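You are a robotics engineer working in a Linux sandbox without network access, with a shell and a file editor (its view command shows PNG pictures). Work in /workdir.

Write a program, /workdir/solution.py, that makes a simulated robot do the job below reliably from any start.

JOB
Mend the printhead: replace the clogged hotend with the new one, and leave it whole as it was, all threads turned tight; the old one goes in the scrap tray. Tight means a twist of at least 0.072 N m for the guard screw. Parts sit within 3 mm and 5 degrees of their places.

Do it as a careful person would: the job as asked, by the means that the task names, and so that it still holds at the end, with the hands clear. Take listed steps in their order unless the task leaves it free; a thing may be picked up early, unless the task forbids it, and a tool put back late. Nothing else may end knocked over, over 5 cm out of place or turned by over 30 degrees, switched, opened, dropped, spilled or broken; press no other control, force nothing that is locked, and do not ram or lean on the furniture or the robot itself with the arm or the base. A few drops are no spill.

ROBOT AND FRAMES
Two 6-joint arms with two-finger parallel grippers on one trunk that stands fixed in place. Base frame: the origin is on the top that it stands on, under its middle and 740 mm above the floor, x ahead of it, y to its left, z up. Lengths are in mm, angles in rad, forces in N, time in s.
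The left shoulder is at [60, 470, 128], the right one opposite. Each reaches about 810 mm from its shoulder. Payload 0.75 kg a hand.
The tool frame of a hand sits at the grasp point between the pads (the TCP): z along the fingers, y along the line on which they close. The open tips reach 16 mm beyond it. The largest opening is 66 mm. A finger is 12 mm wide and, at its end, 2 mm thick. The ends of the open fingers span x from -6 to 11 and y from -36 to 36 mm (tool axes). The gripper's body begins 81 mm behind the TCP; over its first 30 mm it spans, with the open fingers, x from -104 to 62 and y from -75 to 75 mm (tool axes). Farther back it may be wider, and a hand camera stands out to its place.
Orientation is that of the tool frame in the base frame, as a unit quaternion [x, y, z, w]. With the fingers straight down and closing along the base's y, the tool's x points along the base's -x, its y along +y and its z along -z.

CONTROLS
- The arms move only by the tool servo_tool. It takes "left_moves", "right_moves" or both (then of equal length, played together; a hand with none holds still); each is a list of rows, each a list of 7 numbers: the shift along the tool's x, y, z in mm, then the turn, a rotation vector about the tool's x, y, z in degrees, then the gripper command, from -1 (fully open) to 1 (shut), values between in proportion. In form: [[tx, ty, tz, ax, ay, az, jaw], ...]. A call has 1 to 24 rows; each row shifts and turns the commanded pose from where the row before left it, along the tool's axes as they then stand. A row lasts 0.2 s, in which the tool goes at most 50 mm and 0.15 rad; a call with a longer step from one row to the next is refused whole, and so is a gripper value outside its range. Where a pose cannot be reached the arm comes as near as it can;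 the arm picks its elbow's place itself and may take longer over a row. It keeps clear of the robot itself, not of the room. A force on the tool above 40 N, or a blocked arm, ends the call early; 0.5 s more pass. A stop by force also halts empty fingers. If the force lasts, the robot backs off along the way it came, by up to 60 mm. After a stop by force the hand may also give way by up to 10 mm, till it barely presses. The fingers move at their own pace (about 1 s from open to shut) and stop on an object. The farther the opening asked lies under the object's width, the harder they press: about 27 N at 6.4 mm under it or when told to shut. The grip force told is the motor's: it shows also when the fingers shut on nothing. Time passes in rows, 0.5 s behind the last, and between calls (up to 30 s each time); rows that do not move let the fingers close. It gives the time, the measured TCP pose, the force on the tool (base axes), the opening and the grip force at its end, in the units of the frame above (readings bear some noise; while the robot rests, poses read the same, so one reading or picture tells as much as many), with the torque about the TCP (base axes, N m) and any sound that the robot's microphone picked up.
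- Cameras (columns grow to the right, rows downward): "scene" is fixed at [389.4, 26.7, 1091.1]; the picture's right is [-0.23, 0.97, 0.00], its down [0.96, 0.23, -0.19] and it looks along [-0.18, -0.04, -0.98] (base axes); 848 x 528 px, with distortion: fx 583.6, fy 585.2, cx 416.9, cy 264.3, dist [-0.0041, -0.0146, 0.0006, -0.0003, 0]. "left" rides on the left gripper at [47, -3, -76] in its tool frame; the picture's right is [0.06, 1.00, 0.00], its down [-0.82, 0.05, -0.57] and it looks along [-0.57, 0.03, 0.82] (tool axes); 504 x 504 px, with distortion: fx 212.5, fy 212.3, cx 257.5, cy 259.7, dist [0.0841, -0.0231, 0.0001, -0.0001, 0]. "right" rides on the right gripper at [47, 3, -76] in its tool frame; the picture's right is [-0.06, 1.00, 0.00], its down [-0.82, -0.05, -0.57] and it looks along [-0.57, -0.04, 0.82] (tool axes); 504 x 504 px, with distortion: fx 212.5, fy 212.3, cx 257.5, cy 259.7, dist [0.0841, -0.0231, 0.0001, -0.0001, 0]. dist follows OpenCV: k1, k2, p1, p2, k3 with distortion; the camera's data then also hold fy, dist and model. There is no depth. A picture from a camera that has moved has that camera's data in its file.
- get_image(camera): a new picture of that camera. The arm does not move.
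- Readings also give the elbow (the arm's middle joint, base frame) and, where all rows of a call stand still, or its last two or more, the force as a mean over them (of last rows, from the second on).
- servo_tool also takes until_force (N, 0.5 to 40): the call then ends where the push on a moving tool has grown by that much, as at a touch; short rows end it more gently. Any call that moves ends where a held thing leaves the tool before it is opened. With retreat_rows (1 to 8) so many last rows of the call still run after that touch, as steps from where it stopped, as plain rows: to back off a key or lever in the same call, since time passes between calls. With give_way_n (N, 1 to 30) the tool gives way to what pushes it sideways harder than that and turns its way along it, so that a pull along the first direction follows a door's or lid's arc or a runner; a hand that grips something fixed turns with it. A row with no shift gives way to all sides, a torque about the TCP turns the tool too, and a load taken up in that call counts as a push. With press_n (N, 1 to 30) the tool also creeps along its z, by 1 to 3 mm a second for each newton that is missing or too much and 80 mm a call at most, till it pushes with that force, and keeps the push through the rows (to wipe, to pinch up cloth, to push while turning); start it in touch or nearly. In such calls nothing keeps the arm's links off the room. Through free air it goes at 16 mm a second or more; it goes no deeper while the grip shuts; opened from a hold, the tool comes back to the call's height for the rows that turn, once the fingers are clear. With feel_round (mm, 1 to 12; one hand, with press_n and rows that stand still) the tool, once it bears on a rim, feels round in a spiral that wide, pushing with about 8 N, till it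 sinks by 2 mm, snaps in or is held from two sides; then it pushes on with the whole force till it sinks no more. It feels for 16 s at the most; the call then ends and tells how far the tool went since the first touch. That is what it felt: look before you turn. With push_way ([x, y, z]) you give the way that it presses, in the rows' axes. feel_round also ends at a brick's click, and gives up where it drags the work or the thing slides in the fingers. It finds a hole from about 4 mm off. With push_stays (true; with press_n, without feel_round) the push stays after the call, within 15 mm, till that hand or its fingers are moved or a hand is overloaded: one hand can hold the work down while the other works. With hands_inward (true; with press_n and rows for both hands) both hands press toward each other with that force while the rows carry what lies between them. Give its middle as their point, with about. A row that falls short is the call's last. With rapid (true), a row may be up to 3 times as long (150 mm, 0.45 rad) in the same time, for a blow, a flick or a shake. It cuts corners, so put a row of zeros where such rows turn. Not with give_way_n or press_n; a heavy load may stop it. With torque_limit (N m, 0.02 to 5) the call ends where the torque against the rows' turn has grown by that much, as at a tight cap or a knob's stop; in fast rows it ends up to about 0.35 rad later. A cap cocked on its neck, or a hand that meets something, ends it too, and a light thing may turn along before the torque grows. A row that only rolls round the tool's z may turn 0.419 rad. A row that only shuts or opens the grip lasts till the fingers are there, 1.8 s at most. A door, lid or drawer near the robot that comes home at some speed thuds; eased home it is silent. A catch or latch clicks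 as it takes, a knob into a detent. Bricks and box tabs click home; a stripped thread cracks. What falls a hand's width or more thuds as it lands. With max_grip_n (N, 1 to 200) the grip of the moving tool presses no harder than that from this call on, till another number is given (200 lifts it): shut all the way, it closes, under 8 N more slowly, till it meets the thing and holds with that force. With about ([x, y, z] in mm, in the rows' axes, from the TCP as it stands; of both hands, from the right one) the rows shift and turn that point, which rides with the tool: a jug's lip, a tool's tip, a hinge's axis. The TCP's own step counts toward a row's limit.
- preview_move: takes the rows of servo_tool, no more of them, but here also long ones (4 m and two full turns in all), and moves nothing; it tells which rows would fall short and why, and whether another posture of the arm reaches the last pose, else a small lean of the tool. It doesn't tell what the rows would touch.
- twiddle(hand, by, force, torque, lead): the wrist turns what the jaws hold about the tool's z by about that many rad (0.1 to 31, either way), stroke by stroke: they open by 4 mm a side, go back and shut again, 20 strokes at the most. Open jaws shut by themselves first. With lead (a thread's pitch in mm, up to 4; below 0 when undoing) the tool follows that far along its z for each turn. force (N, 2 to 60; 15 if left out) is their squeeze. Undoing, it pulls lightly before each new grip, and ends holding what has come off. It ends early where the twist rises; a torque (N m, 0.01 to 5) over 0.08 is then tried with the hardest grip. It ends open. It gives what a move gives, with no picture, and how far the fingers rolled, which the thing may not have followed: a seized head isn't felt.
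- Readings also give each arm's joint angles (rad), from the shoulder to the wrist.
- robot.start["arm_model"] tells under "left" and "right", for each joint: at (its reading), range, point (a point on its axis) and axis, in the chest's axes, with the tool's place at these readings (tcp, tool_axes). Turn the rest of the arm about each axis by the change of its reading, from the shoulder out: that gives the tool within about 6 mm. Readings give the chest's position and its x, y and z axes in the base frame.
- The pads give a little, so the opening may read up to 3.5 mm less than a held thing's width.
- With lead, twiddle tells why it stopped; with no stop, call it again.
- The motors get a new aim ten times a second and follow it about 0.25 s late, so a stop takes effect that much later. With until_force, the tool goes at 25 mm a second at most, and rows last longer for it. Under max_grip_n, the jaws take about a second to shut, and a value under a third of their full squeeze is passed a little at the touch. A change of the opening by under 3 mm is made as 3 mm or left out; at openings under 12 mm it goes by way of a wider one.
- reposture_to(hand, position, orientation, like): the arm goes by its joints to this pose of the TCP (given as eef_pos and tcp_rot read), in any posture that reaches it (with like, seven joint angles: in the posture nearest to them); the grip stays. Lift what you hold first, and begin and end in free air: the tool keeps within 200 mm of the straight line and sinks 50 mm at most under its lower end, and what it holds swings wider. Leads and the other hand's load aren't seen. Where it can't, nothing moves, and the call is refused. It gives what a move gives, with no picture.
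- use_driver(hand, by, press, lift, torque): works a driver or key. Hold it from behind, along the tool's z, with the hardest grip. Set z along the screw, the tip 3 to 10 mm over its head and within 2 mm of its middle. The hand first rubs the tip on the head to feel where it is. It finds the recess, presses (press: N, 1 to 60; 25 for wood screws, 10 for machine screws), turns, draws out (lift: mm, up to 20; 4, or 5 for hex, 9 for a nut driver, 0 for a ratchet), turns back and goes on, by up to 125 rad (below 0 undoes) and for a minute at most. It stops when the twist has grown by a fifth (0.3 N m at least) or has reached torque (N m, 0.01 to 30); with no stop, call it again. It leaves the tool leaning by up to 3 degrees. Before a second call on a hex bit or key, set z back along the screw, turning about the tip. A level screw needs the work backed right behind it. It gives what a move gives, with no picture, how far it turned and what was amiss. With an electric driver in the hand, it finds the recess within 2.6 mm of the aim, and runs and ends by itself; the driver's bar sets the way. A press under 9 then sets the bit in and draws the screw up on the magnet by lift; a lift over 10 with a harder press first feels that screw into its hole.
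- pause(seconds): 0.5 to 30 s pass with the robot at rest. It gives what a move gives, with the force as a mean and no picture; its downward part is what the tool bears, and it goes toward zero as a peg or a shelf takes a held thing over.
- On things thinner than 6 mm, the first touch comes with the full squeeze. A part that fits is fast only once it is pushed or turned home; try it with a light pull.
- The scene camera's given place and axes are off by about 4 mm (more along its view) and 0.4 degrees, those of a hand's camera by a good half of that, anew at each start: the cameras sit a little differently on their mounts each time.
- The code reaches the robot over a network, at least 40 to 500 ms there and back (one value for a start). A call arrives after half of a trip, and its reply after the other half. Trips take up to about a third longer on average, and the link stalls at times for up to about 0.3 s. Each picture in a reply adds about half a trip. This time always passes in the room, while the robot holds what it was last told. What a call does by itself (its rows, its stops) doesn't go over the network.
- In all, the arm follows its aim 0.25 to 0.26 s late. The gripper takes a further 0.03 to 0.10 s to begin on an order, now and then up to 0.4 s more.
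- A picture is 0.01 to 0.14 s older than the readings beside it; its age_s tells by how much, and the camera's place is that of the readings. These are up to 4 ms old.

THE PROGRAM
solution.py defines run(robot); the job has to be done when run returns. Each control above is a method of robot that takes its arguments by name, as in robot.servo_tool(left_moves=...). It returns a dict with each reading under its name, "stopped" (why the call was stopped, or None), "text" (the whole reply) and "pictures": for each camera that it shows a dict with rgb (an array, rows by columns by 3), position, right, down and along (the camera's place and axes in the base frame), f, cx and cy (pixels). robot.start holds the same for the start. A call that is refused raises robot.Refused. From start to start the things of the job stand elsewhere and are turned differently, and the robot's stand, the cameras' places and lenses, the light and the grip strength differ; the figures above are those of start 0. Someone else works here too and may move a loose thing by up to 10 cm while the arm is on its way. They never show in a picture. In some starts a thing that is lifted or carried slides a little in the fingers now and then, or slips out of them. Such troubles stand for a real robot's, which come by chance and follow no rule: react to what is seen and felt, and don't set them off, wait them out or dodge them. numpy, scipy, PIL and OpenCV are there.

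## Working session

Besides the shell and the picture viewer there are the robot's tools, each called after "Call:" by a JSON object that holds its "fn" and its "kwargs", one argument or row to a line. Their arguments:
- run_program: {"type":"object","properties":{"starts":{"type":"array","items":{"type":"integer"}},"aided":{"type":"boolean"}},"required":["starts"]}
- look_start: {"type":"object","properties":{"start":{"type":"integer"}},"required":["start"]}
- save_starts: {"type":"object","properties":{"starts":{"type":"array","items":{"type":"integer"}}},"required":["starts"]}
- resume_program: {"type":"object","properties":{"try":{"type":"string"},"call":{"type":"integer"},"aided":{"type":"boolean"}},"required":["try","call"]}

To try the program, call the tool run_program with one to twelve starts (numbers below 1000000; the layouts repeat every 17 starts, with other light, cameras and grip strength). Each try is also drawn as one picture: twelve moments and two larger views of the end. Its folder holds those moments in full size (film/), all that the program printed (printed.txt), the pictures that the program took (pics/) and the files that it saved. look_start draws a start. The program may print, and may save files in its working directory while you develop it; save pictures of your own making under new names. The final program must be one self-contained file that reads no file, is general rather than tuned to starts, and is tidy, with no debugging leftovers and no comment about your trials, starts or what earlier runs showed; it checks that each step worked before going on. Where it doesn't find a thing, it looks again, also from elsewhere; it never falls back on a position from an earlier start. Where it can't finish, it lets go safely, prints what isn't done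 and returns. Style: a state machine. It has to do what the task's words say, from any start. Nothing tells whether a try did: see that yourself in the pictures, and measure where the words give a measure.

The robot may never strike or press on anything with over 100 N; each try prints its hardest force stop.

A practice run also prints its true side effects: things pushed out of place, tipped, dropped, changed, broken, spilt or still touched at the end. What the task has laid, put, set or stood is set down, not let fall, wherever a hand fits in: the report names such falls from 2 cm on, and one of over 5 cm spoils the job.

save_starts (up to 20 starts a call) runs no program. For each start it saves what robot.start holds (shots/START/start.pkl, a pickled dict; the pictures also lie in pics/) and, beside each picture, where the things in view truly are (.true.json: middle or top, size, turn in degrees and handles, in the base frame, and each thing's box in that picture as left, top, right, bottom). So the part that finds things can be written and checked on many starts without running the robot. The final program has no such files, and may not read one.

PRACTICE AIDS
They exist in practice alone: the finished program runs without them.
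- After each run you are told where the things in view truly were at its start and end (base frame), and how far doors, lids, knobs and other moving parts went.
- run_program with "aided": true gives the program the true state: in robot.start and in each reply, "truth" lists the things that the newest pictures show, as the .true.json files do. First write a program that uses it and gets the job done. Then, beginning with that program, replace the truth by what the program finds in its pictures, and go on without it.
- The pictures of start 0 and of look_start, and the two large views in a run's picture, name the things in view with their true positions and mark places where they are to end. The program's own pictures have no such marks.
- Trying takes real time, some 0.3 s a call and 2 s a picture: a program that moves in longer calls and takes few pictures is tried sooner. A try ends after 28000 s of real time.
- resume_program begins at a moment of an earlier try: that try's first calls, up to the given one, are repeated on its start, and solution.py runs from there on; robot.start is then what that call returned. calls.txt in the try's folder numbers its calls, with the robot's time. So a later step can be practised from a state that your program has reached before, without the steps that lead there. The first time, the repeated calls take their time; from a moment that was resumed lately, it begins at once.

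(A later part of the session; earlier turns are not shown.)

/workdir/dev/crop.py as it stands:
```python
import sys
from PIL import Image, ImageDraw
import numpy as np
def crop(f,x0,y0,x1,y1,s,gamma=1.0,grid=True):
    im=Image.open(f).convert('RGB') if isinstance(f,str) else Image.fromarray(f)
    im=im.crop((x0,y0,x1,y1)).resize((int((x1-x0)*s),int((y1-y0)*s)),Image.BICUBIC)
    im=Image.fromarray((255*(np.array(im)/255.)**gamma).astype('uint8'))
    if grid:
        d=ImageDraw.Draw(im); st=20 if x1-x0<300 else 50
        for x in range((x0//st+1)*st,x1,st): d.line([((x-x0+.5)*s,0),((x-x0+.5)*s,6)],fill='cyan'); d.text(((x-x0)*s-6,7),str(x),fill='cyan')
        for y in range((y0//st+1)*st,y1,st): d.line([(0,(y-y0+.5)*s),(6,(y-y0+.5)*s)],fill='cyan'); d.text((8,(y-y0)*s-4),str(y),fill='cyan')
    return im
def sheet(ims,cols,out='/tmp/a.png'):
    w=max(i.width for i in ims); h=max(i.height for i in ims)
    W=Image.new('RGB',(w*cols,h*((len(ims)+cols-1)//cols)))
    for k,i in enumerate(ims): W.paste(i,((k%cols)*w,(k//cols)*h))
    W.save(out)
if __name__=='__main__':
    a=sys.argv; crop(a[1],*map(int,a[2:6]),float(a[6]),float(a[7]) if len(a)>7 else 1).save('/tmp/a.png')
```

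```bash
cd /workdir && cat src/50_bench.py dev/harness.py
```

```text
# --------------------------------------------------------------------------- the bench: what is where

MARGIN = 22.0
ON_TABLE = (3, 3, 1.5, 0.01, 0.01, 0.05)
IN_HAND = (1.5, 1.5, 1.5, 0.03, 0.03, 0.03)


class Thing:
    """A thing, where it is (in the base frame, or on a hand or another thing) and how well that is known."""

    def __init__(self, name, shape, rest=0.0):
        self.name, self.shape, self.rest = name, shape, rest
        self.on = self.place = None
        self.loosen(ON_TABLE)

    @property
    def pose(self):
        return self.place if self.on is None else self.on.pose @ self.place

    @property
    def middle(self):
        return apply(self.pose, self.shape.mark)

    def put(self, frame, on=None, doubt=ON_TABLE):
        self.on, self.place = on, frame if on is None else inverse(on.pose) @ frame
        self.loosen(doubt)

    def loosen(self, doubt):
        self.doubt = np.diag(np.square(doubt, dtype=float))

    def rides(self, *carriers):
        return self in carriers or self.on in carriers or (isinstance(self.on, Thing) and self.on.rides(*carriers))


class Room:
    """A map, made from pictures, of how far each spot lies from anything but bare table."""

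    CORNER, STEP = np.array([-200.0, -480.0]), 4.0

    def __init__(self, pictures):
        xs, ys = (np.arange(low, high, self.STEP) for low, high in zip(self.CORNER, (500, 480)))
        cells = grid(xs, ys, [0.0]).reshape(len(xs), len(ys), 3)
        central = (np.abs(cells[..., 0] - 120) < 170) & (np.abs(cells[..., 1]) < 350)
        bare = np.zeros(central.shape, bool)
        for picture in pictures:
            shown = picture.shows(cells) & (apply(inverse(picture.camera), cells)[..., 2] > 30)
            colour = sample(picture.log, picture.pixels(cells)) @ np.transpose([PALE, GREEN, BRIGHT])
            off = np.abs(colour - np.median(colour[shown & central], axis=0))
            bare |= shown & (off < (0.17, 0.07, 0.6)).all(2)
        self.map = cv2.distanceTransform(np.uint8(np.pad(bare[1:-1, 1:-1], 1)), cv2.DIST_L2, 5) * self.STEP

    def __call__(self, points):
        return sample(self.map, ((points[:, :2] - self.CORNER) / self.STEP)[:, ::-1])


class Bench:
    """Keeps track of the things, looks for them, and leads the arms among them."""

    def __init__(self, robot, arms, nest, things):
        self.robot, self.arms, self.nest, self.all = robot, arms, nest, things
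        self.scene_change = np.eye(4)

    @property
    def things(self):
        return [thing for thing in self.all if thing.place is not None]

    # ---- looking

    def scene_picture(self):
        picture = Picture(self.robot.get_image(camera="scene")["pictures"]["scene"])
        picture.camera = self.scene_change @ picture.camera
        return picture

    def observe(self, arm, *subjects, picture=None, hand=(1.2, 0.006)):
        """Fits the subjects, what they carry and, if the printhead is near, the hand's pose to a picture of the hand.

        Gives for each thing the share of its outline that was where the fit has it.
        """
        picture = picture or arm.picture()
        tool, to_camera = arm.pose, inverse(picture.camera)
        near_nest = norm(picture.camera[:3, 3] - self.nest.middle) < 340 and picture.shows(self.nest.pose[None, :3, 3])[0]
        drawn = [thing for thing in self.things if thing.rides(*subjects, *[self.nest] * int(near_nest))]
        roots = {arm: np.diag(np.repeat(hand, 3))} if near_nest else {}
        roots.update({thing: np.linalg.cholesky(thing.doubt + np.diag([0.08] * 3 + [0.001] * 3) ** 2)
                      for thing in drawn if thing is not self.nest})
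        slots = {item: slice(6 * k, 6 * k + 6) for k, item in enumerate(roots)}
        hands = {other: other.pose for other in self.arms}

        def change(item, x):
            return from_twist(roots[item] @ x[slots[item]]) if item in roots else np.eye(4)

        def pose_at(item, x):
            if isinstance(item, Arm):
                return hands[item] @ change(item, x)
            own = item.place @ about(item.shape.mark, change(item, x))
            return own if item.on is None else pose_at(item.on, x) @ own

        def scene(x):
            view = inverse(pose_at(arm, x) @ arm.mount)
            return [(thing.shape, view @ pose_at(thing, x)) for thing in drawn]

        start = np.zeros(6 * len(roots))
        for item, root in roots.items():
            shape, frame = (PRINTHEAD, self.nest.pose) if item is arm else (item.shape, item.pose)
            width = np.linalg.norm(root * np.array([1, 1, 1, 50, 50, 50])[:, None], 2)
            if width > 2.0:
                view = inverse(pose_at(arm, start) @ arm.mount)

                def frame_at(x):
                    if item is arm:
                        return inverse(tool @ from_twist(root @ x) @ arm.mount) @ frame
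                    return view @ frame @ about(shape.mark, from_twist(root @ x))

                start[slots[item]] = scatter(picture, shape, frame_at, width)
        blockers = [(thing.shape, to_camera @ thing.pose) for thing in self.things if thing not in drawn]
        fit = Fit(picture, scene, np.ones(len(start)), (7, 5, 3, 2, 1.5), start, blockers)
        shares = {thing: fit.hits[k] / max(fit.shown[k], 8) for k, thing in enumerate(drawn)}
        if near_nest and shares[self.nest] > 0.45 and fit.hits[drawn.index(self.nest)] > 20:
            arm.sighted(pose_at(arm, fit.x), roots[arm] @ fit.covariance[:6, :6] @ roots[arm].T)
        for thing in drawn:
            if thing in roots and shares[thing] > 0.45:
                thing.place = thing.place @ about(thing.shape.mark, change(thing, fit.x))
                thing.doubt = roots[thing] @ fit.covariance[slots[thing], slots[thing]] @ roots[thing].T
        return shares

    def spot(self, thing, pictures, span=None, shape=None, sure=0.5):
        """Searches pictures for a thing on the table, everywhere or within span of its last place."""
        region = () if span is None else (thing.middle[:2], (span, span))
        found = []
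        for picture in pictures:
            found += [pair for pair in search(picture, shape or thing.shape, thing.rest, *region) if pair[0] > sure][:1]
            if found and found[-1][0] > sure + 0.15:
                break
        if found:
            thing.put(level(max(found, key=lambda pair: pair[0])[1], thing.rest), doubt=(8, 8, 2, 0.01, 0.01, 0.12))
        return bool(found)

    def lookouts(self):
        """Pictures from the scene camera, then from the free hands at one lookout after the other."""
        yield self.scene_picture()
        for radius, turn in ((230, 0), (330, 0.45), (330, -0.4), (230, 0.9)):
            for arm in self.arms:
                if not self.load(arm) and self.travel(arm, self.perch(arm, radius, turn), must=False):
                    yield arm.picture()

    def find(self, thing, **options):
        if not self.spot(thing, self.lookouts(), **options):
            raise Trouble(f"the {thing.name} is not to be seen")

    def sight(self, arm, thing):
        """Brings a thing on the table up to date from where the hand is. Tells whether it was about where it should be."""
        picture, before = arm.picture(), thing.pose
        if self.observe(arm, thing, picture=picture)[thing] < 0.55:
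            if not self.spot(thing, [picture], 140):
                raise Trouble(f"the {thing.name} is not where it was")
            return False
        return norm(thing.middle - apply(before, thing.shape.mark)) < 8 and abs(wrap(yaw_of(thing.pose) - yaw_of(before))) < 0.12

    # ---- moving among the things

    def load(self, arm):
        return [thing for thing in self.things if thing.rides(arm)]

    def clearance(self, arm, ignore=(), opening=None, table=True, laden=True):
        """A function that gives, for joint angles, the least gap between the arm with its load and all else."""
        load = self.load(arm)
        carried = np.vstack([np.zeros((0, 3))] + [apply(inverse(arm.pose) @ thing.pose, thing.shape.points) for thing in load if laden])
        obstacles = [(MAST, np.eye(4))] + [(thing.shape, inverse(thing.pose)) for thing in self.things
                                           if thing not in load and not thing.rides(*ignore)]
        other = next(other for other in self.arms if other is not arm)
        other_q = other.joints(other.pose)
        others = np.vstack([other.trunk_balls(other_q)] + [other.balls(other_q)] * (other not in ignore))

        def apart(these, those):
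            return (np.linalg.norm(these[:, None, :3] - those[:, :3], axis=2) - these[:, 3:] - those[:, 3]).min()

        def gap(q):
            own = arm.balls(q, opening)
            balls = np.vstack([np.c_[apply(arm.forward(q), carried), np.zeros(len(carried))], own])
            gaps = [(shape.distance(apply(into, balls[:, :3])) - balls[:, 3]).min() for shape, into in obstacles]
            low = balls if table else own[own[:, 3] > 20]
            return min(*gaps, apart(balls, others), apart(balls[:-7], arm.trunk_balls(q)), (low[:, 2] - low[:, 3]).min())

        return gap

    def choose(self, arm, options, good=MARGIN, least=4.0, **settings):
        """Of lists of poses, the first that the arm reaches with a good gap, or else the one with the best gap."""
        gap, best = self.clearance(arm, **settings), (least, None)
        for poses in options:
            if all(arm.reaches(tool) for tool in poses):
                room = min(gap(arm.joints(tool)) for tool in poses)
                if room >= good:
                    return poses
                if room > best[0]:
                    best = room, poses
        return best[1]

    def perch(self, arm, radius=230, turn=0.0):
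        """A pose high over the arm's own side of the table, from which its camera overlooks the middle."""
        heading = arm.heading((200, 0)) - turn * np.sign(arm.heading((200, 0)))
        return leaning((*(arm.shoulder[:2] + radius * np.array([np.cos(heading), np.sin(heading)])), 330), heading, 0)

    def travel(self, arm, target, opening=None, must=True):
        """Takes the hand to a true pose by a way that keeps clear of everything."""
        ends = [arm.pose, target]
        start, goal = (arm.joints(tool) for tool in ends)
        gap = self.clearance(arm, opening=max(arm.opening, opening or 0))
        end_gaps = [gap(start), gap(goal)]

        def raised(tool, height, inward):
            pull = unit(np.r_[arm.shoulder[:2] - tool[:2, 3], 0])
            places = (shift(*(pull * way + Z * (height - tool[2, 3]))) @ tool for way in range(inward, inward + 200, 20))
            return arm.joints(next((place for place in places if arm.reaches(place)), tool))

        def steps(a, b):
            way = norm(arm.forward(a)[:3, 3] - arm.forward(b)[:3, 3])
            count = int(max(way / 28, np.abs(b - a)[:5].max() / 0.09, abs(b - a)[5] / 0.12)) + 1
            return list(np.linspace(a, b, count + 1)[1:]) if np.abs(b - a).max() > 1e-4 else []

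        top, best = max(tool[2, 3] for tool in ends), (-np.inf, None, 0)
        for rise, inward in ((None, 0), (0, 0), (30, 0), (70, 0), (30, 90), (130, 0), (130, 90), (200, 0), (200, 120), (280, 120)):
            stops = [start] + [raised(tool, top + rise, inward) for tool in ends if rise is not None] + [goal]
            path = [q for a, b in zip(stops, stops[1:]) for q in steps(a, b)] or [goal]
            gaps = np.array([gap(q) for q in path])
            places = np.array([arm.forward(q)[:3, 3] for q in path])
            needs = [end_gap + 0.25 * np.linalg.norm(places - tool[:3, 3], axis=1) for end_gap, tool in zip(end_gaps, ends)]
            spare = (gaps - np.minimum(np.min(needs, axis=0), MARGIN)).min()
            if spare > best[0]:
                best = spare, path, gaps.min()
            if spare > -3:
                break
        spare, path, least = best
        if not arm.reaches(target) or (spare < -3 and least < 4) or (end_gaps[1] < 10 and not must):
            if must:
                raise Trouble(f"the {arm.side} hand has no clear way")
            return False
        offsets = np.linspace(arm.joints(arm.read) - start, arm.joints(arm.reading_for(target)) - goal, len(path) + 1)[1:]
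        if not arm.follow(np.array(path) + offsets, opening):
            raise Trouble(f"the {arm.side} hand was stopped: " + arm.reply["stopped"])
        return True


# ---- development harness
import pickle as _pk, glob as _glob, time as _time, traceback as _tb
np.set_printoptions(suppress=True, linewidth=220, precision=2)
_K = np.array([1, 1, 1, 1 / DEG, 1 / DEG, 1 / DEG])
_LOG = open('trace.txt', 'w')
def T(*a): print(*a, file=_LOG, flush=True)
class Tap:
    def __init__(s, r): s._r = r; s.start = r.start; s.Refused = r.Refused; s.log = []; s.n = 0; s.truth = {}; s.clock = 0
    def __getattr__(s, k):
        f = getattr(s._r, k)
        def g(**kw):
            r = f(**kw); s.n += 1; s.clock = r.get('clock', s.clock)
            if 'truth' in r: s.truth = r['truth']
            if r.get('heard') or r.get('stopped'): T(f'[{s.n}] !!', r.get('heard'), r.get('stopped'))
            s.log.append((s.n, k, kw, {a: b for a, b in r.items() if a not in ('pictures', 'text')})); return r
        return g
_TRUE = {'fan guard': ('fan guard', (-26, 0, 53.5)), 'fan duct': ('fan duct', (-26, 0, 29)), 'neck clamp': ('neck clamp', (-7, 0, 34.5)), 'new hotend': ('new hotend', (-32, 0, 23)),
         'clogged hotend': ('clogged hotend', (-32, 0, 23)), 'carriage': ('printhead carriage', (0, 0, 30)), 'electric driver': ('electric cross screwdriver shaft', (0, 0, 0)),
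         'tool block': ('tool block', (0, 42.5, 35)), 'scrap tray': ('scrap tray', (0, 0, 13)), 'small fan': ('small fan', (-29, 0, 49))}
def tru(job, th):
    n, p = _TRUE.get(th.name, (None, None))
    for t in job.robot.truth or []:
        if t['name'] == n and ('pivot' if 'shaft' in n else 'centre') in t:
            c = np.array(t['pivot' if 'shaft' in n else 'centre'], float)
            return f' est{apply(th.pose, p).round(1)} true{c} y{(yaw_of(th.pose)/DEG-90+180)%360-180:.1f}/{t.get("yaw")} t{tilt_of(th.pose)/DEG:.1f}/{t.get("tilt", t.get("axis"))}'
    return ''
def scr(job): return [(t['centre'], t['yaw'], t['tilt']) for t in job.robot.truth or [] if t['name'] == 'guard screw']
def dump(job):
    ref = lambda o: None if o is None else ('arm', o.side) if isinstance(o, Arm) else ('thing', o.name)
    return dict(n=job.robot.n, near=job.near.side, arms=[{k: v for k, v in a.__dict__.items() if k not in ('robot', 'reply')} for a in job.arms],
                things={t.name: dict(on=ref(t.on), place=t.place, doubt=t.doubt, state=getattr(t, 'state', None)) for t in job.bench.all},
                job={k: v for k, v in job.__dict__.items() if k in ('bar', 'bar_as_found', 'driver_home')}, room=job.room and job.room.map, scene=job.bench.scene_change)
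def undump(job, d, reply):
    job.robot.n = d['n']; arms = {a.side: a for a in job.arms}; th = {t.name: t for t in job.bench.all}
    for a, v in zip(job.arms, d['arms']):
        a.__dict__.update(v); a.robot = job.robot
        if reply: a.note(reply)
    job.near = arms[d['near']]; job.far = [a for a in job.arms if a is not job.near][0]
    for n, v in d['things'].items():
        t = th[n]; t.place, t.doubt = v['place'], v['doubt']; t.on = v['on'] and (arms if v['on'][0] == 'arm' else th)[v['on'][1]]
        if v['state']: t.state = v['state']
    job.__dict__.update(d['job']); job.room = Room.__new__(Room); job.room.map = d['room']; job.bench.scene_change = d['scene']
def ck(job, name):
    T(f'=== {name} call {job.robot.n} t={job.robot.clock:.0f}'); _pk.dump(dump(job), open(f'ck_{job.robot.n}.pkl', 'wb'))
def instrument(job, stop=None):
    b = job.bench; obs = b.observe
    def observe(arm, *subjects, picture=None, **kw):
        picture = picture or arm.picture(); before = arm.pose; d0 = dump(job); n0 = len(arm.sightings); s0 = arm.slack
        sh = obs(arm, *subjects, picture=picture, **kw); n = job.robot.n
        _pk.dump(dict(rgb=picture.rgb.astype('uint8'), clear=picture.clear > 0, focal=picture.focal, centre=picture.centre, dist=picture.dist, cam=arm.pose @ arm.mount, cam0=picture.camera,
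                      tool=arm.pose, read=arm.read, truth=job.robot.truth, side=arm.side, before=d0, subjects=[s.name for s in subjects], kw=kw,
                      placed={t.name: t.pose for t in b.things}, drawn=[t.name for t in sh]), open(f'o_{n}.pkl', 'wb'))
        T(f'[{n}] obs {arm.side[0]}', (twist_of(inverse(before) @ arm.pose) * _K).round(1) if arm.slack is not s0 else '-', ' '.join(f'{t.name.split()[-1][:5]}:{v:.2f}' for t, v in sh.items()), *[tru(job, s) for s in subjects])
        return sh
    b.observe = observe; sp = b.spot
    def spot(thing, *a, **kw):
        r = sp(thing, *a, **kw); T(f'[{job.robot.n}] spot', thing.name, r and (thing.pose[:2, 3].round(), round(yaw_of(thing.pose) / DEG)), tru(job, thing) if r else ''); return r
    b.spot = spot
    for name in [k for k in vars(Job) if not k.startswith('_') and callable(vars(Job)[k]) and k not in ('run', 'over', 'raised', 'grasp_for', 'check_hold', 'read_bar')]:
        def wrapd(f=getattr(job, name), name=name):
            def g(*a, **kw):
                if f.__func__.__code__.co_argcount == 1 and name not in ('map_room', 'look_round'): ck(job, name)
                else: T(f'[{job.robot.n}] t={job.robot.clock:.0f} >', name, *[getattr(x, 'name', getattr(x, 'side', '')) for x in a])
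                if name == stop: raise SystemExit
                return f(*a, **kw)
            return g
        setattr(job, name, wrapd())
def begin(robot, resume=None, stop=None):
    robot = Tap(robot)
    if resume:
        run_, call = resume; d = _pk.load(open(_glob.glob(f'/workdir/runs/{run_}*/ck_{call}.pkl')[0], 'rb'))
        reply = robot.start if 'left_eef_pos' in robot.start else robot._r.pause(seconds=0.5)
        robot.start = _pk.load(open('/workdir/shots/2/start.pkl', 'rb')); job = Job(robot); undump(job, d, reply)
        if reply is not robot._r.start: robot.n += 1
    else: job = Job(robot)
    instrument(job, stop); return job
def harness(robot, body, resume=None, stop=None):
    job = begin(robot, resume, stop)
    try: body(job)
    except SystemExit: print('stopped')
    except BaseException: _tb.print_exc(limit=-3); T(_tb.format_exc())
    finally: ck(job, 'end'); _pk.dump(job.robot.log, open('log.pkl', 'wb')); print('t', job.robot.clock, 'calls', job.robot.n)
```

```bash
cd /workdir && sed -n 1,330p src/60_job.py
```

```text
# --------------------------------------------------------------------------- the job

PAD = shift(-3.8, 0, 0)
BLOCK_TOP, DRIVER_REST, DRIVER_WIDTH = 70.0, 6.0, 40.5
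SEATED = (0.4, 0.4, 0.4, 0.005, 0.005, 0.008)
JOLTED = (0.8, 0.8, 0.15, 0.002, 0.002, 0.015)
RETRY_OFFSETS = ((0, 0), (0, 0), (0.6, 0), (-0.6, 0), (0, 0.7), (0, -0.7), (1.2, 0), (-1.2, 0))


class Part(Thing):
    """A part of the printhead, and how it is handled.

    foot is its lowest height when seated, pinch where the fingertips take it, width what the jaws then read,
    and meets how far above its seat it first touches what guides it.
    """

    def __init__(self, name, shape, foot, pinch, yaw, width, opening, meets, leans=(0,)):
        super().__init__(name, shape, -foot)
        self.width, self.opening, self.meets = width, opening, meets
        self.lift = 66 - foot + 4 * (shape is GUARD)
        self.grasps = [downward(pinch, (yaw + turn) * DEG) @ spin(Y, lean * DEG) @ shift(0, 0, -TIP) @ PAD
                       for lean in leans for turn in (0, 180)]


class Screw(Thing):
    def __init__(self, name, side):
        super().__init__(name, SCREW)
        self.seat, self.state = shift(POST_X, side * POST_Y), "as found"


class Job:
    """The state machine. Each state does one step, checks it, and names the next state."""

    def __init__(self, robot):
        self.robot = robot
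        self.arms = [Arm(robot, "left"), Arm(robot, "right")]
        self.near, self.far = self.arms
        self.nest, self.carriage = Thing("printhead", NEST), Thing("carriage", CARRIAGE)
        self.guard = Part("fan guard", GUARD, 50, (-26, 0, 51), 90, 51, 66, 7)
        self.duct = Part("fan duct", DUCT, 10, (-26, 0, 41.3), 90, 50.5, 66, 14)
        self.clamp = Part("neck clamp", CLAMP, 29.3, (-7, 0, 35), 90, 12.7, 30, 22)
        self.old = Part("clogged hotend", OLD_HOTEND, 12, (-29, 0, 18), 180, 20.8, 38, 7, (0, 20, -20, 38, -38))
        self.new = Part("new hotend", NEW_HOTEND, 12, (-29, 0, 18), 180, 20.8, 38, 7, (0, 20, -20, 38, -38))
        self.fan = Thing("small fan", FAN)
        self.screws = [Screw("left guard screw", 1), Screw("right guard screw", -1)]
        self.driver, self.block = Thing("electric driver", DRIVER, DRIVER_REST), Thing("tool block", BLOCK)
        self.tray, self.leaflet = Thing("scrap tray", TRAY), Thing("leaflet", LEAFLET)
        self.driver.width = DRIVER_WIDTH
        self.bench = Bench(robot, self.arms, self.nest, [
            self.nest, self.carriage, self.old, self.new, self.clamp, self.duct, self.fan, self.guard, *self.screws,
            self.driver, self.block, self.tray, self.leaflet])
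        self.room = None
        self.bar = self.bar_as_found = self.driver_home = None

    def run(self, state="survey"):
        failures = dict()
        while state:
            try:
                state = getattr(self, state)()
            except (Trouble, self.robot.Refused) as trouble:
                print(f"{state}: {trouble}")
                failures[state] = failures.get(state, 0) + 1
                if failures[state] > 4:
                    return self.give_up(state)
                self.recover()
        print("done")

    # ---- states

    def survey(self):
        """Lifts both hands, and finds the printhead and what stands in the way."""
        for arm in self.arms:
            self.rise(arm)
        self.bench.find(self.nest, shape=PRINTHEAD)
        self.carriage.put(self.nest.pose, self.nest, JOLTED)
        for part in (self.old, self.clamp, self.duct, self.guard):
            part.put(self.nest.pose, self.carriage, SEATED)
        self.fan.put(self.nest.pose, self.duct, SEATED)
        for screw in self.screws:
            screw.put(self.nest.pose @ screw.seat, self.guard, SEATED)
        self.near, self.far = sorted(self.arms, key=lambda arm: norm(arm.shoulder - self.nest.middle))
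        pictures = [self.bench.scene_picture()] + [arm.picture() for arm in self.arms]
        for thing in (self.leaflet, self.block, self.driver, self.tray, self.new):
            self.bench.spot(thing, pictures)
        return "calibrate"

    def calibrate(self):
        """Learns on the printhead what each arm's readings are off by, and then places all things anew."""
        guard = self.guard.middle
        self.near.stand_doubt = np.array([15, 15, 3, 0.003, 0.003, 0.02])
        self.learn_arm(self.near, [[self.near.facing(guard, turn + twist, tilt, distance + more) for more in (0, 40, 90) for twist in (0, -turn / 3)]
                                   for turn, tilt, distance in ((0, 0, 230), (85, 0, 160), (-85, 0, 160), (0, 25, 180))])
        change = self.near.anchor()
        self.bench.scene_change = change @ self.bench.scene_change
        for thing in self.bench.things:
            thing.place = change @ thing.place if thing.on is None else thing.place
        self.near.stand_doubt = self.far.stand_doubt
        self.bench.travel(self.near, self.bench.perch(self.near))
        guard = self.guard.middle
        self.learn_arm(self.far, [[self.far.facing(guard, turn, tilt, distance) for distance in (210, 250, 300, 360) for turn in turns]
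                                  for tilt, turns in ((15, (0, 20, -20)), (38, (0, 15, -15)), (25, (35, -35, 20, -20)))])
        self.look_round()
        for thing in (self.block, self.driver, self.tray, self.new):
            if thing.place is None:
                self.bench.find(thing)
        return "unscrew"

    def unscrew(self):
        self.work_screws("loose")
        return "guard_off"

    def guard_off(self):
        if self.guard.on is self.carriage:
            self.map_room()
            self.take(self.near, self.guard)
            if not self.draw_off(self.guard):
                for screw in self.screws:
                    screw.state = "as found"
                return "unscrew"
        self.park(self.guard)
        return "duct_off"

    def duct_off(self):
        self.remove(self.duct)
        self.park(self.duct)
        return "clamp_off"

    def clamp_off(self):
        self.remove(self.clamp)
        self.park(self.clamp)
        return "old_out"

    def old_out(self):
        if self.old.on is self.carriage:
            self.map_room()
        self.remove(self.old)
        if self.old.on is self.near:
            self.hand_over(self.old, self.near, self.far, self.old.grasps)
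        return "scrap"

    def scrap(self):
        """Sets the clogged hotend down in the tray."""
        bench, far, old = self.bench, self.far, self.old
        if old.on is not far:
            bench.travel(self.near, bench.perch(self.near))
            self.take(far, old)
            far.move(shift(0, 0, 45) @ far.pose)
            self.check_hold(far, old)
        for _ in range(3):
            frames = (self.tray.pose @ flat(x, y, yaw * DEG, 4 + old.rest) @ shift(32)
                      for x, y in ((0, 0), (12, 0), (-12, 0), (0, 8), (0, -8)) for yaw in range(0, 360, 30))
            options = sorted(([shift(0, 0, up) @ frame @ inverse(old.place) for up in (0, 70)] for frame in frames),
                             key=lambda poses: abs(far.joints(poses[0])[5]) // 0.9)
            poses = bench.choose(far, options, opening=old.opening, ignore=[self.tray], table=False)
            if not poses:
                raise Trouble("no way into the scrap tray")
            bench.travel(far, poses[1])
            if bench.sight(far, self.tray):
                break
        self.lay(far, old, poses[0] @ old.place)
        old.put(old.pose, self.tray)
        if bench.observe(far, self.tray)[self.tray] < 0.4 or np.abs(apply(old.place, (-32, 0, 0))[:2]).max() > 40:
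            raise Trouble("the clogged hotend is not seen to lie in the tray")
        bench.travel(far, bench.perch(far))
        return "fetch_new"

    def fetch_new(self):
        """Sees to it that the new hotend lies where the near hand can take it the right way round."""
        new, wanted = self.new, self.new.grasps[:1]
        holder = new.on if new.on in self.arms else None
        if not holder and self.grasp_for(self.near, new, new.pose, wanted, least=9) is None:
            holder = next((arm for arm in (self.near, self.far) if self.grasp_for(arm, new, new.pose, new.grasps, least=9) is not None), self.far)
            self.map_room()
            self.take(holder, new)
            holder.move(shift(0, 0, 35) @ holder.pose)
        if holder:
            self.hand_over(new, holder, self.near, wanted)
            self.bench.travel(holder, self.bench.perch(holder))
        return "new_in"

    def new_in(self):
        if self.new.on is None and self.grasp_for(self.near, self.new, self.new.pose, self.new.grasps[:1]) is None:
            return "fetch_new"
        self.install(self.new, self.new.grasps[:1])
        return "clamp_on"

    def clamp_on(self):
        self.install(self.clamp)
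        return "duct_on"

    def duct_on(self):
        self.install(self.duct)
        return "guard_on"

    def guard_on(self):
        self.install(self.guard)
        return "tighten"

    def tighten(self):
        self.work_screws("tight")
        return "finish"

    def finish(self):
        for arm in self.arms:
            self.bench.travel(arm, self.bench.perch(arm))
        return None

    # ---- getting one's bearings

    def rise(self, arm):
        """Leans the arm back, which lifts the hand out of whatever it is among, and takes it to its perch."""
        q = arm.joints(arm.read)
        leans = (q - np.array([0, lean, 0, 0, 0, 0]) for lean in np.arange(0.04, 0.8, 0.04))
        path = list(itertools.takewhile(lambda leant: arm.forward(leant)[2, 3] < 360, leans))
        if path and not arm.follow(path, FULL_OPENING):
            raise Trouble(f"the {arm.side} hand was stopped on its way up")
        self.bench.travel(arm, self.bench.perch(arm), FULL_OPENING)

    def learn_arm(self, arm, views):
        """Looks at the printhead from one pose out of each list of views."""
        chosen = [poses[0] for poses in (self.bench.choose(arm, ([view] for view in options), good=45, least=20) for options in views) if poses]
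        if not any(self.bench.travel(arm, view) and arm.calibrate_camera() for view in chosen):
            raise Trouble(f"the {arm.side} camera does not show its fingers")
        for view in chosen:
            self.bench.travel(arm, view)
            doubt = ((14, 0.07), (6, 0.04), (3, 0.015))[min(len(arm.sightings), 2)]
            self.bench.observe(arm, hand=doubt)
        if len(arm.sightings) < 2:
            raise Trouble(f"the {arm.side} camera does not show the printhead")

    def look_round(self):
        """Takes the free hands to their perches, and looks again for all that stands loose on the table."""
        free = [arm for arm in (self.far, self.near) if not self.bench.load(arm)]
        pictures = [arm.picture() for arm in free if self.bench.travel(arm, self.bench.perch(arm), FULL_OPENING, must=False)]
        pictures.append(self.bench.scene_picture())
        for thing in self.bench.all:
            if thing.on is None and thing is not self.nest and (thing.place is not None or thing in (self.leaflet, self.tray, self.block, self.driver, self.new)):
                self.bench.spot(thing, pictures, None if thing.place is None else 150)

    def map_room(self):
        """Notes where the table is bare."""
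        for arm in self.arms:
            self.bench.travel(arm, self.bench.perch(arm), FULL_OPENING)
        self.room = Room([arm.picture() for arm in self.arms] + [self.bench.scene_picture()])

    # ---- taking and laying parts

    def grasp_for(self, arm, part, frame, grasps, least=4):
        """The best of the grasps for a part that lies at frame, or None."""
        others = [other for other in self.arms if other is not arm]
        ignore = [part, *others] + [self.nest] * int(part.on is self.carriage)
        options = ([frame @ grasp, shift(0, 0, 45) @ frame @ grasp] for grasp in grasps)
        poses = self.bench.choose(arm, options, 16, least, ignore=ignore, opening=part.opening, table=False, laden=False)
        return poses and inverse(frame) @ poses[0]

    def take(self, arm, part, grasps=None):
        """Shuts the fingers on a part, where it sits or lies."""
        bench, seated = self.bench, part.on is self.carriage
        grasps = sorted(grasps or part.grasps, key=lambda grasp: (round(tilt_of(grasp), 1), abs(arm.joints(part.pose @ grasp)[5]) > 2.2))
        for _ in range(4):
            grasp = self.grasp_for(arm, part, part.pose, grasps)
            if grasp is None:
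                raise Trouble(f"the {arm.side} hand cannot get at the {part.name}")
            bench.travel(arm, shift(0, 0, 45) @ part.pose @ grasp, part.opening)
            if not seated:
                part.doubt = part.doubt + np.diag(ON_TABLE) ** 2
            if bench.observe(arm) if seated else bench.sight(arm, part):
                break
        arm.move(shift(0, 0, 17) @ part.pose @ grasp, 14)
        if not seated:
            part.loosen((1.5, 1.5, 1, 0.006, 0.006, 0.03))
        if bench.observe(arm, part)[part] < 0.45 and not seated:
            raise Trouble(f"the {part.name} is gone from under the hand")
        arm.settle(shift(0, 0, 15) @ part.pose @ grasp, 0.8, 3)
        arm.move(part.pose @ grasp, 6, touch=True)
        arm.settle(part.pose @ grasp, 0.5, 4, (1, 1, 1))
        if abs(arm.grip(0) - part.width) > 2.5:
            arm.grip(part.opening)
            raise Trouble(f"the fingers did not shut on the {part.name} as they should")
        part.put(part.pose, arm, IN_HAND)

    def check_hold(self, arm, thing):
        """Makes sure that a thing is still in the fingers, and sees how it lies there now."""
        if arm.opening < thing.width - 4:
            raise Trouble(f"the {thing.name} has slipped from the fingers")
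        for doubt in (IN_HAND, (5, 5, 5, 0.15, 0.15, 0.15)):
            thing.loosen(doubt)
            shares = self.bench.observe(arm, thing)
            if shares[thing] > 0.6:
                break
        return shares

    def raised(self, part):
        """How far a part is above its seat."""
        return apply(inverse(self.carriage.pose), part.middle)[2] - part.shape.mark[2]

    def draw_off(self, part):
        """Lifts a part that the fingers hold off the carriage, rocking it where it binds. If it won't come, lets go."""
        arm, start = self.near, self.near.pose
        posts = apply(self.carriage.pose, (POST_X, 0, 42))
        rockings = [(X, 2.5), (Z, 1.5), (X, 2.5), (Y, 2)] if part is not self.guard else []
        for height in (8, part.meets + 4):
            arm.move(shift(0, 0, height) @ start, 2.5, touch=True)
            for axis, angle in rockings:
                if arm.pose[2, 3] - start[2, 3] > height - 2.7:
                    break
                turns = [spin(self.carriage.pose[:3, :3] @ axis, side * angle * DEG) for side in (1, 1, 1, -1, -1, -1) * 2 + (0, 0)]
                arm.follow([arm.joints(arm.reading_for(shift(0, 0, height) @ about(posts, turn) @ start)) for turn in turns], touch=True)
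            self.carriage.loosen((0.8, 0.8, 1.5, 0.02, 0.02, 0.015))
            self.check_hold(arm, part)
            stuck = self.carriage.place[2, 3] > 1.5 or tilt_of(self.carriage.place) > 0.025 or self.raised(part) < height - 4.5
            self.carriage.place = level(self.carriage.place, 0)
            self.carriage.loosen(JOLTED)
            if stuck:
                arm.move(shift(0, 0, 1) @ start, 3, touch=True)
                self.let_go(arm, part, self.carriage.pose, self.carriage)
                return False
        arm.move(shift(0, 0, part.lift) @ start, 8)
        self.check_hold(arm, part)
        return True

    def remove(self, part):
        if part.on is self.carriage:
            self.take(self.near, part)
            if not self.draw_off(part):
                raise Trouble(f"the {part.name} does not come off")

    def let_go(self, arm, part, frame, on=None):
```

```bash
cd /workdir && sed -n 331,620p src/60_job.py; cat dev/sn.py
```

```text
        arm.ease()
        arm.grip(part.opening)
        part.put(frame, on, SEATED if on is self.carriage else ON_TABLE)
        arm.move(shift(0, 0, 45) @ arm.pose, 12)

    def lay(self, arm, part, frame):
        """Sets a part down at a level pose, feeling for the ground."""
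        def aim(height):
            return shift(0, 0, height) @ frame @ inverse(part.place)

        self.bench.travel(arm, aim(45))
        self.check_hold(arm, part)
        arm.move(aim(7), 13)
        for height in (-2, -4.5, -7):
            arm.move(aim(height), 2.5, touch=True)
            if arm.pose[2, 3] - aim(height)[2, 3] > 1.8:
                break
        if arm.pose[2, 3] - aim(0)[2, 3] > 5:
            raise Trouble(f"something is in the way under the {part.name}")
        self.let_go(arm, part, level(part.pose, frame[2, 3]))

    def free_spot(self, arm, part, towards, yaws, suits=lambda frame: True):
        """A place on the bare table, as near to a point as may be, for the part that a hand holds."""
        fingers = np.array([(0, side * (part.opening / 2 + 8), TIP) for side in (1, -1)])
        footprint = np.vstack([part.shape.points, apply(inverse(part.place), fingers)])
        waiting = [thing.middle[:2] for thing in (self.new, self.old) if thing.on is None]
        cells = grid(np.arange(-150, 450, 15), np.arange(-420, 421, 15))
        cells = cells[self.room(cells) > 14]

        def options():
            for cell in cells[np.argsort(np.linalg.norm(cells - towards, axis=1))][:500]:
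                for yaw in yaws:
                    frame = flat(*cell, yaw, part.rest) @ shift(-part.grasps[0][0, 3])
                    points = apply(frame, footprint)
                    if self.room(points).min() > 13 and all(np.linalg.norm(points[:, :2] - other, axis=1).min() > 75 for other in waiting):
                        poses = [shift(0, 0, up) @ frame @ inverse(part.place) for up in (0, 50)]
                        if all(map(arm.reaches, poses)) and suits(frame):
                            yield poses

        poses = self.bench.choose(arm, options(), 26, 8, opening=part.opening, table=False)
        if not poses:
            raise Trouble(f"no room on the table for the {part.name}")
        return poses[0] @ part.place

    def park(self, part):
        if part.on is self.near:
            side = unit(self.near.shoulder[:2] - self.nest.middle[:2])
            yaws = yaw_of(self.nest.pose) + np.array([0, 45, -45, 90, -90]) * DEG
            self.lay(self.near, part, self.free_spot(self.near, part, self.guard_place[:2] + 130 * side, yaws))
            self.bench.sight(self.near, part)

    @property
    def guard_place(self):
        return apply(self.nest.pose, GUARD.mark)

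    def hand_over(self, part, giver, taker, grasps):
        """Lays a hotend down where the taker can get at it by one of the grasps."""
        def suits(frame):
            return self.grasp_for(taker, part, frame, grasps, least=14) is not None

        yaws = yaw_of(part.pose) + np.array([0, 45, -45, 90, -90, 135, -135, 180]) * DEG
        self.lay(giver, part, self.free_spot(giver, part, (self.nest.middle[0], 0), yaws, suits))
        self.bench.sight(giver, part)

    # ---- putting parts in

    def install(self, part, grasps=None):
        """Takes a part from the table and lowers it onto its seat."""
        arm, bench = self.near, self.bench
        if part.on is not arm:
            self.take(arm, part, grasps)
            arm.move(shift(0, 0, 30) @ arm.pose, 10)

        def aim(height, offset=(0, 0)):
            return self.carriage.pose @ shift(*offset, height) @ inverse(part.place)

        bench.travel(arm, aim(part.lift + 6))
        self.check_hold(arm, part)
        arm.move(aim(part.meets + 6), 10)
        for offset in RETRY_OFFSETS:
            self.check_hold(arm, part)
            point = apply(part.place, (POST_X, 0, part.shape.mark[2] - 3))
            arm.settle(aim(part.meets + 2.5, offset), 0.5, 4, (1, 1, 0.4), point)
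            bench.observe(arm, part)
            arm.settle(aim(part.meets + 2.5, offset), 0.3, 7, (1, 1, 0.2), point)
            height, before = self.raised(part), np.inf
            while height > 0.6 and before - height > 1.2:
                arm.move(aim(max(height - 5.5, -2.5), offset), 2, touch=True)
                height, before = self.raised(part), height
            if height < part.meets - 4:
                break
            arm.move(aim(part.meets + 4), 4)
        else:
            raise Trouble(f"the {part.name} does not find its seat")
        self.let_go(arm, part, self.carriage.pose, self.carriage)
        self.check_seated(part)

    def check_seated(self, part):
        self.carriage.loosen(JOLTED)
        part.loosen((1, 1, 2.5, 0.03, 0.03, 0.02))
        share = self.bench.observe(self.near, part)[part]
        if share < 0.55 or self.raised(part) > 1.8 or tilt_of(part.place) > 3 * DEG:
            raise Trouble(f"the {part.name} does not sit right")
        part.put(self.carriage.pose, self.carriage, SEATED)

    # ---- the electric driver

    def work_screws(self, wanted):
        if any(screw.state != wanted for screw in self.screws):
            self.take_driver()
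            self.set_bar(wanted == "tight")
            for screw in sorted(self.screws, key=lambda screw: norm(screw.middle - self.far.shoulder)):
                if screw.state != wanted:
                    self.turn_screw(screw, wanted)
        if self.driver.on is self.far:
            self.set_bar(self.bar_as_found)
            self.stow_driver()

    def over(self, screw, height, turn=0.0):
        """The driver's pose with its tip over a screw's seat."""
        point = apply(self.carriage.pose @ screw.seat, (0, 0, height))
        return flat(*point[:2], self.far.heading(point) - np.pi / 2 + turn, point[2])

    def read_bar(self, picture):
        """Sees toward which side the bar's red end points, and whether it sticks out."""
        frame = inverse(picture.camera) @ self.driver.pose
        bars = list(itertools.product((1, -1), (False, True)))
        nudged = [frame @ shift(x, 0, z) for x in (0, -1, 1) for z in (0, -1, 1)]
        self.bar = max(bars, key=lambda bar: contrast(picture, bar_shape(*bar), nudged, 1.6).max())

    def take_driver(self):
        bench, far, driver = self.bench, self.far, self.driver
        if driver.on is far:
            return
        holds = [leaning((0, 0, 146), np.pi / 2, tilt * DEG) for tilt in (36, 40, 44, 48)]
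        hold = next((hold for hold in holds if all(far.reaches(self.over(screw, HEAD_TOP + 35) @ hold) for screw in self.screws)), holds[-1])
        for _ in range(4):
            ways = sorted((driver.pose, driver.pose @ spin(Z, np.pi)), key=lambda way: -way[:2, 1] @ (driver.middle - far.shoulder)[:2])
            poses = bench.choose(far, ([way @ hold @ shift(0, 0, -back) for back in (0, 75)] for way in ways), 8, 0, ignore=[driver], opening=FULL_OPENING)
            if not poses:
                raise Trouble("the far hand cannot get at the driver")
            driver.put(poses[0] @ inverse(hold), doubt=(5, 5, 2, 0.03, 0.03, 0.08))
            bench.travel(far, poses[1], FULL_OPENING)
            if bench.sight(far, driver):
                break
        far.move(driver.pose @ hold @ shift(0, 0, -38), 14)
        driver.loosen((2, 2, 1.5, 0.02, 0.02, 0.04))
        self.block.put(flat(*apply(driver.pose, (0, 0, 60))[:2], yaw_of(self.block.pose)))
        picture = far.picture()
        if bench.observe(far, driver, self.block, picture=picture)[driver] < 0.5:
            raise Trouble("the driver is gone from before the hand")
        self.read_bar(picture)
        self.bar_as_found = self.bar[1] if self.bar_as_found is None else self.bar_as_found
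        self.driver_home = inverse(self.block.pose) @ flat(*self.block.pose[:2, 3], yaw_of(driver.pose))
        far.move(driver.pose @ hold, 10, touch=True)
        far.settle(driver.pose @ hold, 0.8, 4)
        if abs(far.grip(0) - driver.width) > 3:
            far.grip(FULL_OPENING)
            raise Trouble("the fingers did not shut on the driver as they should")
        driver.put(driver.pose, far)
        self.check_hold(far, driver)
        for height, step in ((16, 3), (BLOCK_TOP + 4, 8), (BLOCK_TOP + 30, 13)):
            far.move(self.block.pose @ self.driver_home @ shift(0, 0, height) @ inverse(driver.place), step, touch=height < 80)
        self.check_hold(far, driver)

    def stow_driver(self):
        bench, far, driver, block = self.bench, self.far, self.driver, self.block

        def aim(height, x=0, y=0):
            return block.pose @ self.driver_home @ shift(x, y, height) @ inverse(driver.place)

        for _ in range(3):
            poses = bench.choose(far, ([aim(BLOCK_TOP + 26, x, y)] for y in (-62, -45) for x in (22, -22)), 14, 0)
            bench.travel(far, poses[0] if poses else aim(BLOCK_TOP + 26))
            self.check_hold(far, driver)
            block.loosen(ON_TABLE)
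            if bench.sight(far, block):
                break
        far.move(aim(BLOCK_TOP + 16), 14)
        tip = driver.place[:3, 3]
        for x, y in ((0, 0), (0, 3.5), (0, -3.5), (3.5, 0), (-3.5, 0), (0, 7), (0, -7)):
            far.move(aim(BLOCK_TOP + 6, x, y), 5)
            far.settle(aim(BLOCK_TOP + 5, x, y), 0.7, 4, (1, 1, 0.3), tip)
            far.move(aim(BLOCK_TOP - 6, x, y), 3, touch=True)
            if driver.pose[2, 3] < block.pose[2, 3] + BLOCK_TOP - 3:
                break
        else:
            raise Trouble("the driver does not find its hole")
        for height in (BLOCK_TOP - 16, 14, DRIVER_REST - 1):
            far.move(aim(height, x, y), 7 if height > 10 else 3, touch=True)
            if driver.pose[2, 3] > block.pose[2, 3] + height + 6:
                raise Trouble("the driver does not go into its hole")
        far.ease()
        far.grip(FULL_OPENING)
        driver.put(level(driver.pose, DRIVER_REST), doubt=(3, 3, 2, 0.03, 0.03, 0.05))
        far.move(far.pose @ shift(0, 0, -75), 14)
        bench.sight(far, driver)

    def set_bar(self, driving):
        """Pinches the bar's end in with the near hand, while the far hand holds the driver out to it."""
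        bench, near, far, driver = self.bench, self.near, self.far, self.driver
        if self.bar[1] == driving:
            return
        side = -self.bar[0] if driving else self.bar[0]
        pinch = leaning((3 * side, -5, 109), -np.pi / 2, 70 * DEG) @ spin(Z, -side * 14 * DEG) @ shift(0, 0, -TIP) @ PAD
        yaw = far.heading(near.shoulder) - np.pi / 2
        stations = [flat(x, y, yaw, z) @ spin(X, 15 * DEG) @ shift(0, 0, -102)
                    for z in (260, 300) for x in (170, 140, 210, 250) for y in (0, 40, -40)]
        near_gap = bench.clearance(near, [far], FULL_OPENING)
        fitting = [station for station in stations
                   if all(near.reaches(tool) and near_gap(near.joints(tool)) > MARGIN for tool in (station @ pinch, station @ pinch @ shift(0, 0, -70)))]
        bench.travel(near, bench.perch(near), FULL_OPENING)
        poses = bench.choose(far, ([station @ inverse(driver.place)] for station in fitting))
        if not poses:
            raise Trouble("no room to switch the driver")
        bench.travel(far, poses[0])
        self.check_hold(far, driver)
        bench.travel(near, driver.pose @ pinch @ shift(0, 0, -70))
        for back, doubt in ((32, (5, 5, 5, 0.03, 0.03, 0.03)), (0, (2, 2, 2, 0.02, 0.02, 0.02))):
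            driver.loosen(doubt)
            if bench.observe(near, driver)[driver] < 0.45:
                raise Trouble("the near camera does not show the driver")
            near.move(driver.pose @ pinch @ shift(0, 0, -back), 10)
            near.settle(driver.pose @ pinch @ shift(0, 0, -back), 0.8, 4, (1, 1, 1))
        for force in (8, 18, 32):
            if near.grip(0, max_grip_n=force) < 47.5 or "click" in near.heard:
                break
        near.grip(FULL_OPENING, max_grip_n=200)
        near.move(near.pose @ shift(0, 0, -70), 14)
        driver.loosen(IN_HAND)
        picture = near.picture()
        bench.observe(near, driver, picture=picture)
        self.read_bar(picture)
        bench.travel(near, bench.perch(near))
        self.check_hold(far, driver)
        if self.bar[1] != driving:
            raise Trouble("the driver's bar did not switch")

    def turn_screw(self, screw, wanted):
        """Sets the bit into a screw under the near camera's eyes, and pushes, which makes the driver run."""
        bench, near, far, driver = self.bench, self.near, self.far, self.driver
        top = HEAD_TOP + (THREAD if wanted == "tight" else 0)
        poses = bench.choose(far, ([self.over(screw, top + 24, turn * DEG) @ inverse(driver.place)] for turn in (0, 10, -10, 20, -20)),
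                             ignore=[self.nest, near])
        if not poses:
            raise Trouble(f"the driver does not reach the {screw.name}")
        turn = yaw_of(poses[0] @ driver.place) - yaw_of(self.over(screw, 0))

        def aim(height):
            return self.over(screw, height, turn) @ inverse(driver.place)

        bench.travel(far, poses[0])
        self.check_hold(far, driver)
        far.move(aim(top + 7), 6)
        pairs = ([near.facing(screw.middle, side + swing, tilt, distance, 33) for side in (38, -38)]
                 for swing in (0, 20, -20, 40, -40) for distance in (235, 265) for tilt in (22, 12))
        views = bench.choose(near, pairs, 18, 8)
        if not views:
            raise Trouble(f"no clear view of the {screw.name}")
        views.sort(key=lambda view: norm(view[:3, 3] - near.pose[:3, 3]))
        driver.loosen((2, 2, 2, 0.01, 0.01, 0.01))
        for view in views:
            bench.travel(near, view, FULL_OPENING)
            if bench.observe(near, driver)[driver] < 0.45:
                raise Trouble("the near camera does not show the bit")
        for _ in range(2):
            far.settle(aim(top + 2.5), 0.45, 6, (1, 1, 0.3), driver.place[:3, 3])
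            bench.observe(near, driver)
        far.move(aim(top - 3), 2, touch=True)
        heights = []
        for force in far.press([4, 8] + [13] * 9):
            heights.append(driver.pose[2, 3])
        far.move(aim(HEAD_TOP + THREAD + 2), 2, touch=True)
        far.move(aim(HEAD_TOP + THREAD + 22), 7)
        screw.state = wanted
        screw.put(self.guard.pose @ screw.seat @ shift(0, 0, THREAD * (wanted == "loose")), self.guard, SEATED)

    # ---- when a step fails

    def recover(self):
        raise SystemExit

    def give_up(self, state):
        pass


def run(robot):
    Job(robot).run()
import pickle,sys,glob
sys.path.insert(0,'/workdir/dev')
for f in sorted(glob.glob('/workdir/src/*.py')): exec(open(f).read())
from crop import crop,sheet
np.set_printoptions(suppress=True,linewidth=200,precision=2)
def snapload(f):
    d=pickle.load(open(f,'rb')); p=Picture.__new__(Picture); p.rgb=d['rgb'].astype(np.float32); p.log=np.log(cv2.GaussianBlur(p.rgb,(0,0),0.8)+8)
    p.camera=d['cam']; p.focal=d['focal']; p.centre=d['centre']; p.dist=d['dist']; p.clear=d['clear'].astype(np.float32); p.tool=d['tool']; p.read=d['read']; p.truth=d['truth']; return p
def on_plane(p,px,F,axis,val):
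    """pixel -> point in frame F on the plane coordinate[axis]=val"""
    o=apply(inverse(F),p.camera[:3,3]); r=p.rays(px)@F[:3,:3]
    return o+r*((val-o[axis])/r[:,axis:axis+1])
def rectify(p,F,axis,val,a0,a1,b0,b1,s=5,gamma=.7,tick=10):
    """orthophoto of the plane axis=val in frame F; other two axes span a0..a1 (right), b0..b1 (up)"""
    from PIL import Image,ImageDraw
    A=np.arange(a0,a1,1/s)+.5/s; B=np.arange(b1,b0,-1/s)-.5/s; g=np.zeros((len(B),len(A),3)); o=[k for k in range(3) if k!=axis]
    g[...,o[0]]=A[None]; g[...,o[1]]=B[:,None]; g[...,axis]=val
    px=p.pixels(apply(F,g)).astype(np.float32); im=cv2.remap(p.rgb,px[...,0],px[...,1],cv2.INTER_CUBIC)
    im=Image.fromarray((255*(np.clip(im,0,255)/255)**gamma).astype('uint8')); d=ImageDraw.Draw(im)
    for x in range(int(np.ceil(a0/tick))*tick,int(a1),tick):
        d.text(((x-a0)*s-6,0),str(x),fill='cyan')
        for y in range(int(np.ceil(b0/tick))*tick,int(b1),tick): d.rectangle([(x-a0)*s-1,(b1-y)*s-1,(x-a0)*s,(b1-y)*s],fill='cyan')
    for y in range(int(np.ceil(b0/tick))*tick,int(b1),tick): d.text((0,(b1-y)*s-5),str(y),fill='cyan')
    return im
H2=flat(188,70)
def fixcam(p,H=H2,shapes=None,verbose=True):
    shapes=shapes or [NEST,CARRIAGE]; C=p.camera
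    sc=lambda x:[(s,inverse(C@from_twist(x))@H) for s in shapes]
    f=Fit(p,sc,[3,3,3,.015,.015,.015],(8,6,4,3,2,1.5)); p.camera=C@from_twist(f.x)
    if verbose: print(f.x*[1,1,1,57,57,57],f.spread*[1,1,1,57,57,57],f.hits,f.shown)
    return p
def over(p,placed,box=None,s=2,gamma=.7):
    from PIL import Image
    box=box or (0,0,p.rgb.shape[1],p.rgb.shape[0]); x0,y0,x1,y1=box
    im=np.array(crop(p.rgb.astype('uint8'),*box,s,gamma,False))
    pl=[(sh,inverse(p.camera)@T) for sh,T in placed]
    for rows,(sh,T) in zip(visible_edges(p,pl),pl):
        if not len(rows): continue
        spot,nrm,found=find_steps(p,T,rows,2); found=found>.12; px=p.project(apply(T,rows[:,:3]))
        ok=found&(np.abs(((px-spot)*nrm).sum(1))<0.8)
        for q,g in zip(px,ok): cv2.circle(im,tuple(int(v) for v in np.round(((q-(x0,y0))*s+(s-1)/2)*16)),18,(0,255,255) if g else (255,0,255),-1,cv2.LINE_AA,4)
    return Image.fromarray(im)
def L(n): return snapload(glob.glob(f'/workdir/runs/{n[:3]}*/s_{n[3:]}.pkl')[0])
```

Call:
{"fn": "run_program", "kwargs": {
  "starts": [2],
  "aided": true
}}

```text
start 2: the program ran to its end; ended at 55 s after 33 calls; force stops 0; side effects: none; picture: runs/043_start2/film.png
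truly, at the start (base frame, mm): new hotend middle [41.0, -123.0, 11.0], turned -133.0 degrees; neck clamp middle [181.0, 70.0, 35.0], turned -90.0 degrees; fan duct middle [162.0, 70.0, 29.0], turned -90.0 degrees; small fan middle [159.0, 70.0, 49.0], turned -90.0 degrees; fan guard middle [162.0, 70.0, 53.0], turned -90.0 degrees; guard screw middle [181.0, 40.0, 54.0], turned -90.0 degrees; clogged hotend middle [156.0, 70.0, 23.0], turned -90.0 degrees; scrap tray top [68.0, -275.0, 4.0], turned -90.0 degrees; electric cross screwdriver middle [247.0, -191.0, 159.0], turned -111.0 degrees; cross screwdriver middle [276.0, -113.0, 101.0], turned -111.0 degrees; way bar (green end pushed in: it drives in; red: o middle [252.0, -193.0, 108.0], slid to -5.0 (shut -5.0, open 5.0); leaflet middle [482.0, 96.0, 133.0], turned -84.0 degrees; tool block middle [261.0, -151.0, 35.0], turned -111.0 degrees; printhead carriage middle [188.0, 70.0, 30.0], turned -90.0 degrees; scrap tray middle [68.0, -275.0, 13.0], turned -90.0 degrees
truly, at the end (base frame, mm): new hotend middle [41.0, -123.0, 11.0], turned -133.0 degrees; fan duct middle [162.0, 70.0, 29.0], turned -90.0 degrees; small fan middle [159.0, 70.0, 49.0], turned -90.0 degrees; fan guard middle [162.0, 70.0, 53.0], turned -90.0 degrees; guard screw middle [181.0, 100.0, 54.0], turned -90.0 degrees; guard screw middle [181.0, 40.0, 54.0], turned -90.0 degrees; clogged hotend middle [156.0, 70.0, 23.0], turned -90.0 degrees; scrap tray top [68.0, -275.0, 4.0], turned -90.0 degrees; electric cross screwdriver middle [247.0, -191.0, 159.0], turned -111.0 degrees; way bar (green end pushed in: it drives in; red: o middle [252.0, -193.0, 108.0], slid to -5.0 (shut -5.0, open 5.0); cross screwdriver middle [276.0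, -113.0, 101.0], turned -111.0 degrees; electric cross screwdriver shaft middle [246.0, -191.0, 55.0], turned to -0.0 degrees (shut 0.0, open 360.0); scrap tray middle [68.0, -275.0, 13.0], turned -90.0 degrees; screw block middle [48.0, 240.0, 7.0], turned -90.0 degrees; tool block middle [261.0, -151.0, 35.0], turned -111.0 degrees; printhead carriage middle [188.0, 70.0, 30.0], turned -90.0 degrees
truly, parts that move: way bar (green end pushed in: it drives in; red: o slides from -5 (shut) to 5 (open) mm: -5 at the start, -5 to -5 on the way, -5 at the end; electric cross screwdriver shaft turns from 0 (shut) to 360 (open) degrees: -0 at the start, -0 to -0 on the way, -0 at the end
stopped
t 54.3 calls 33
```

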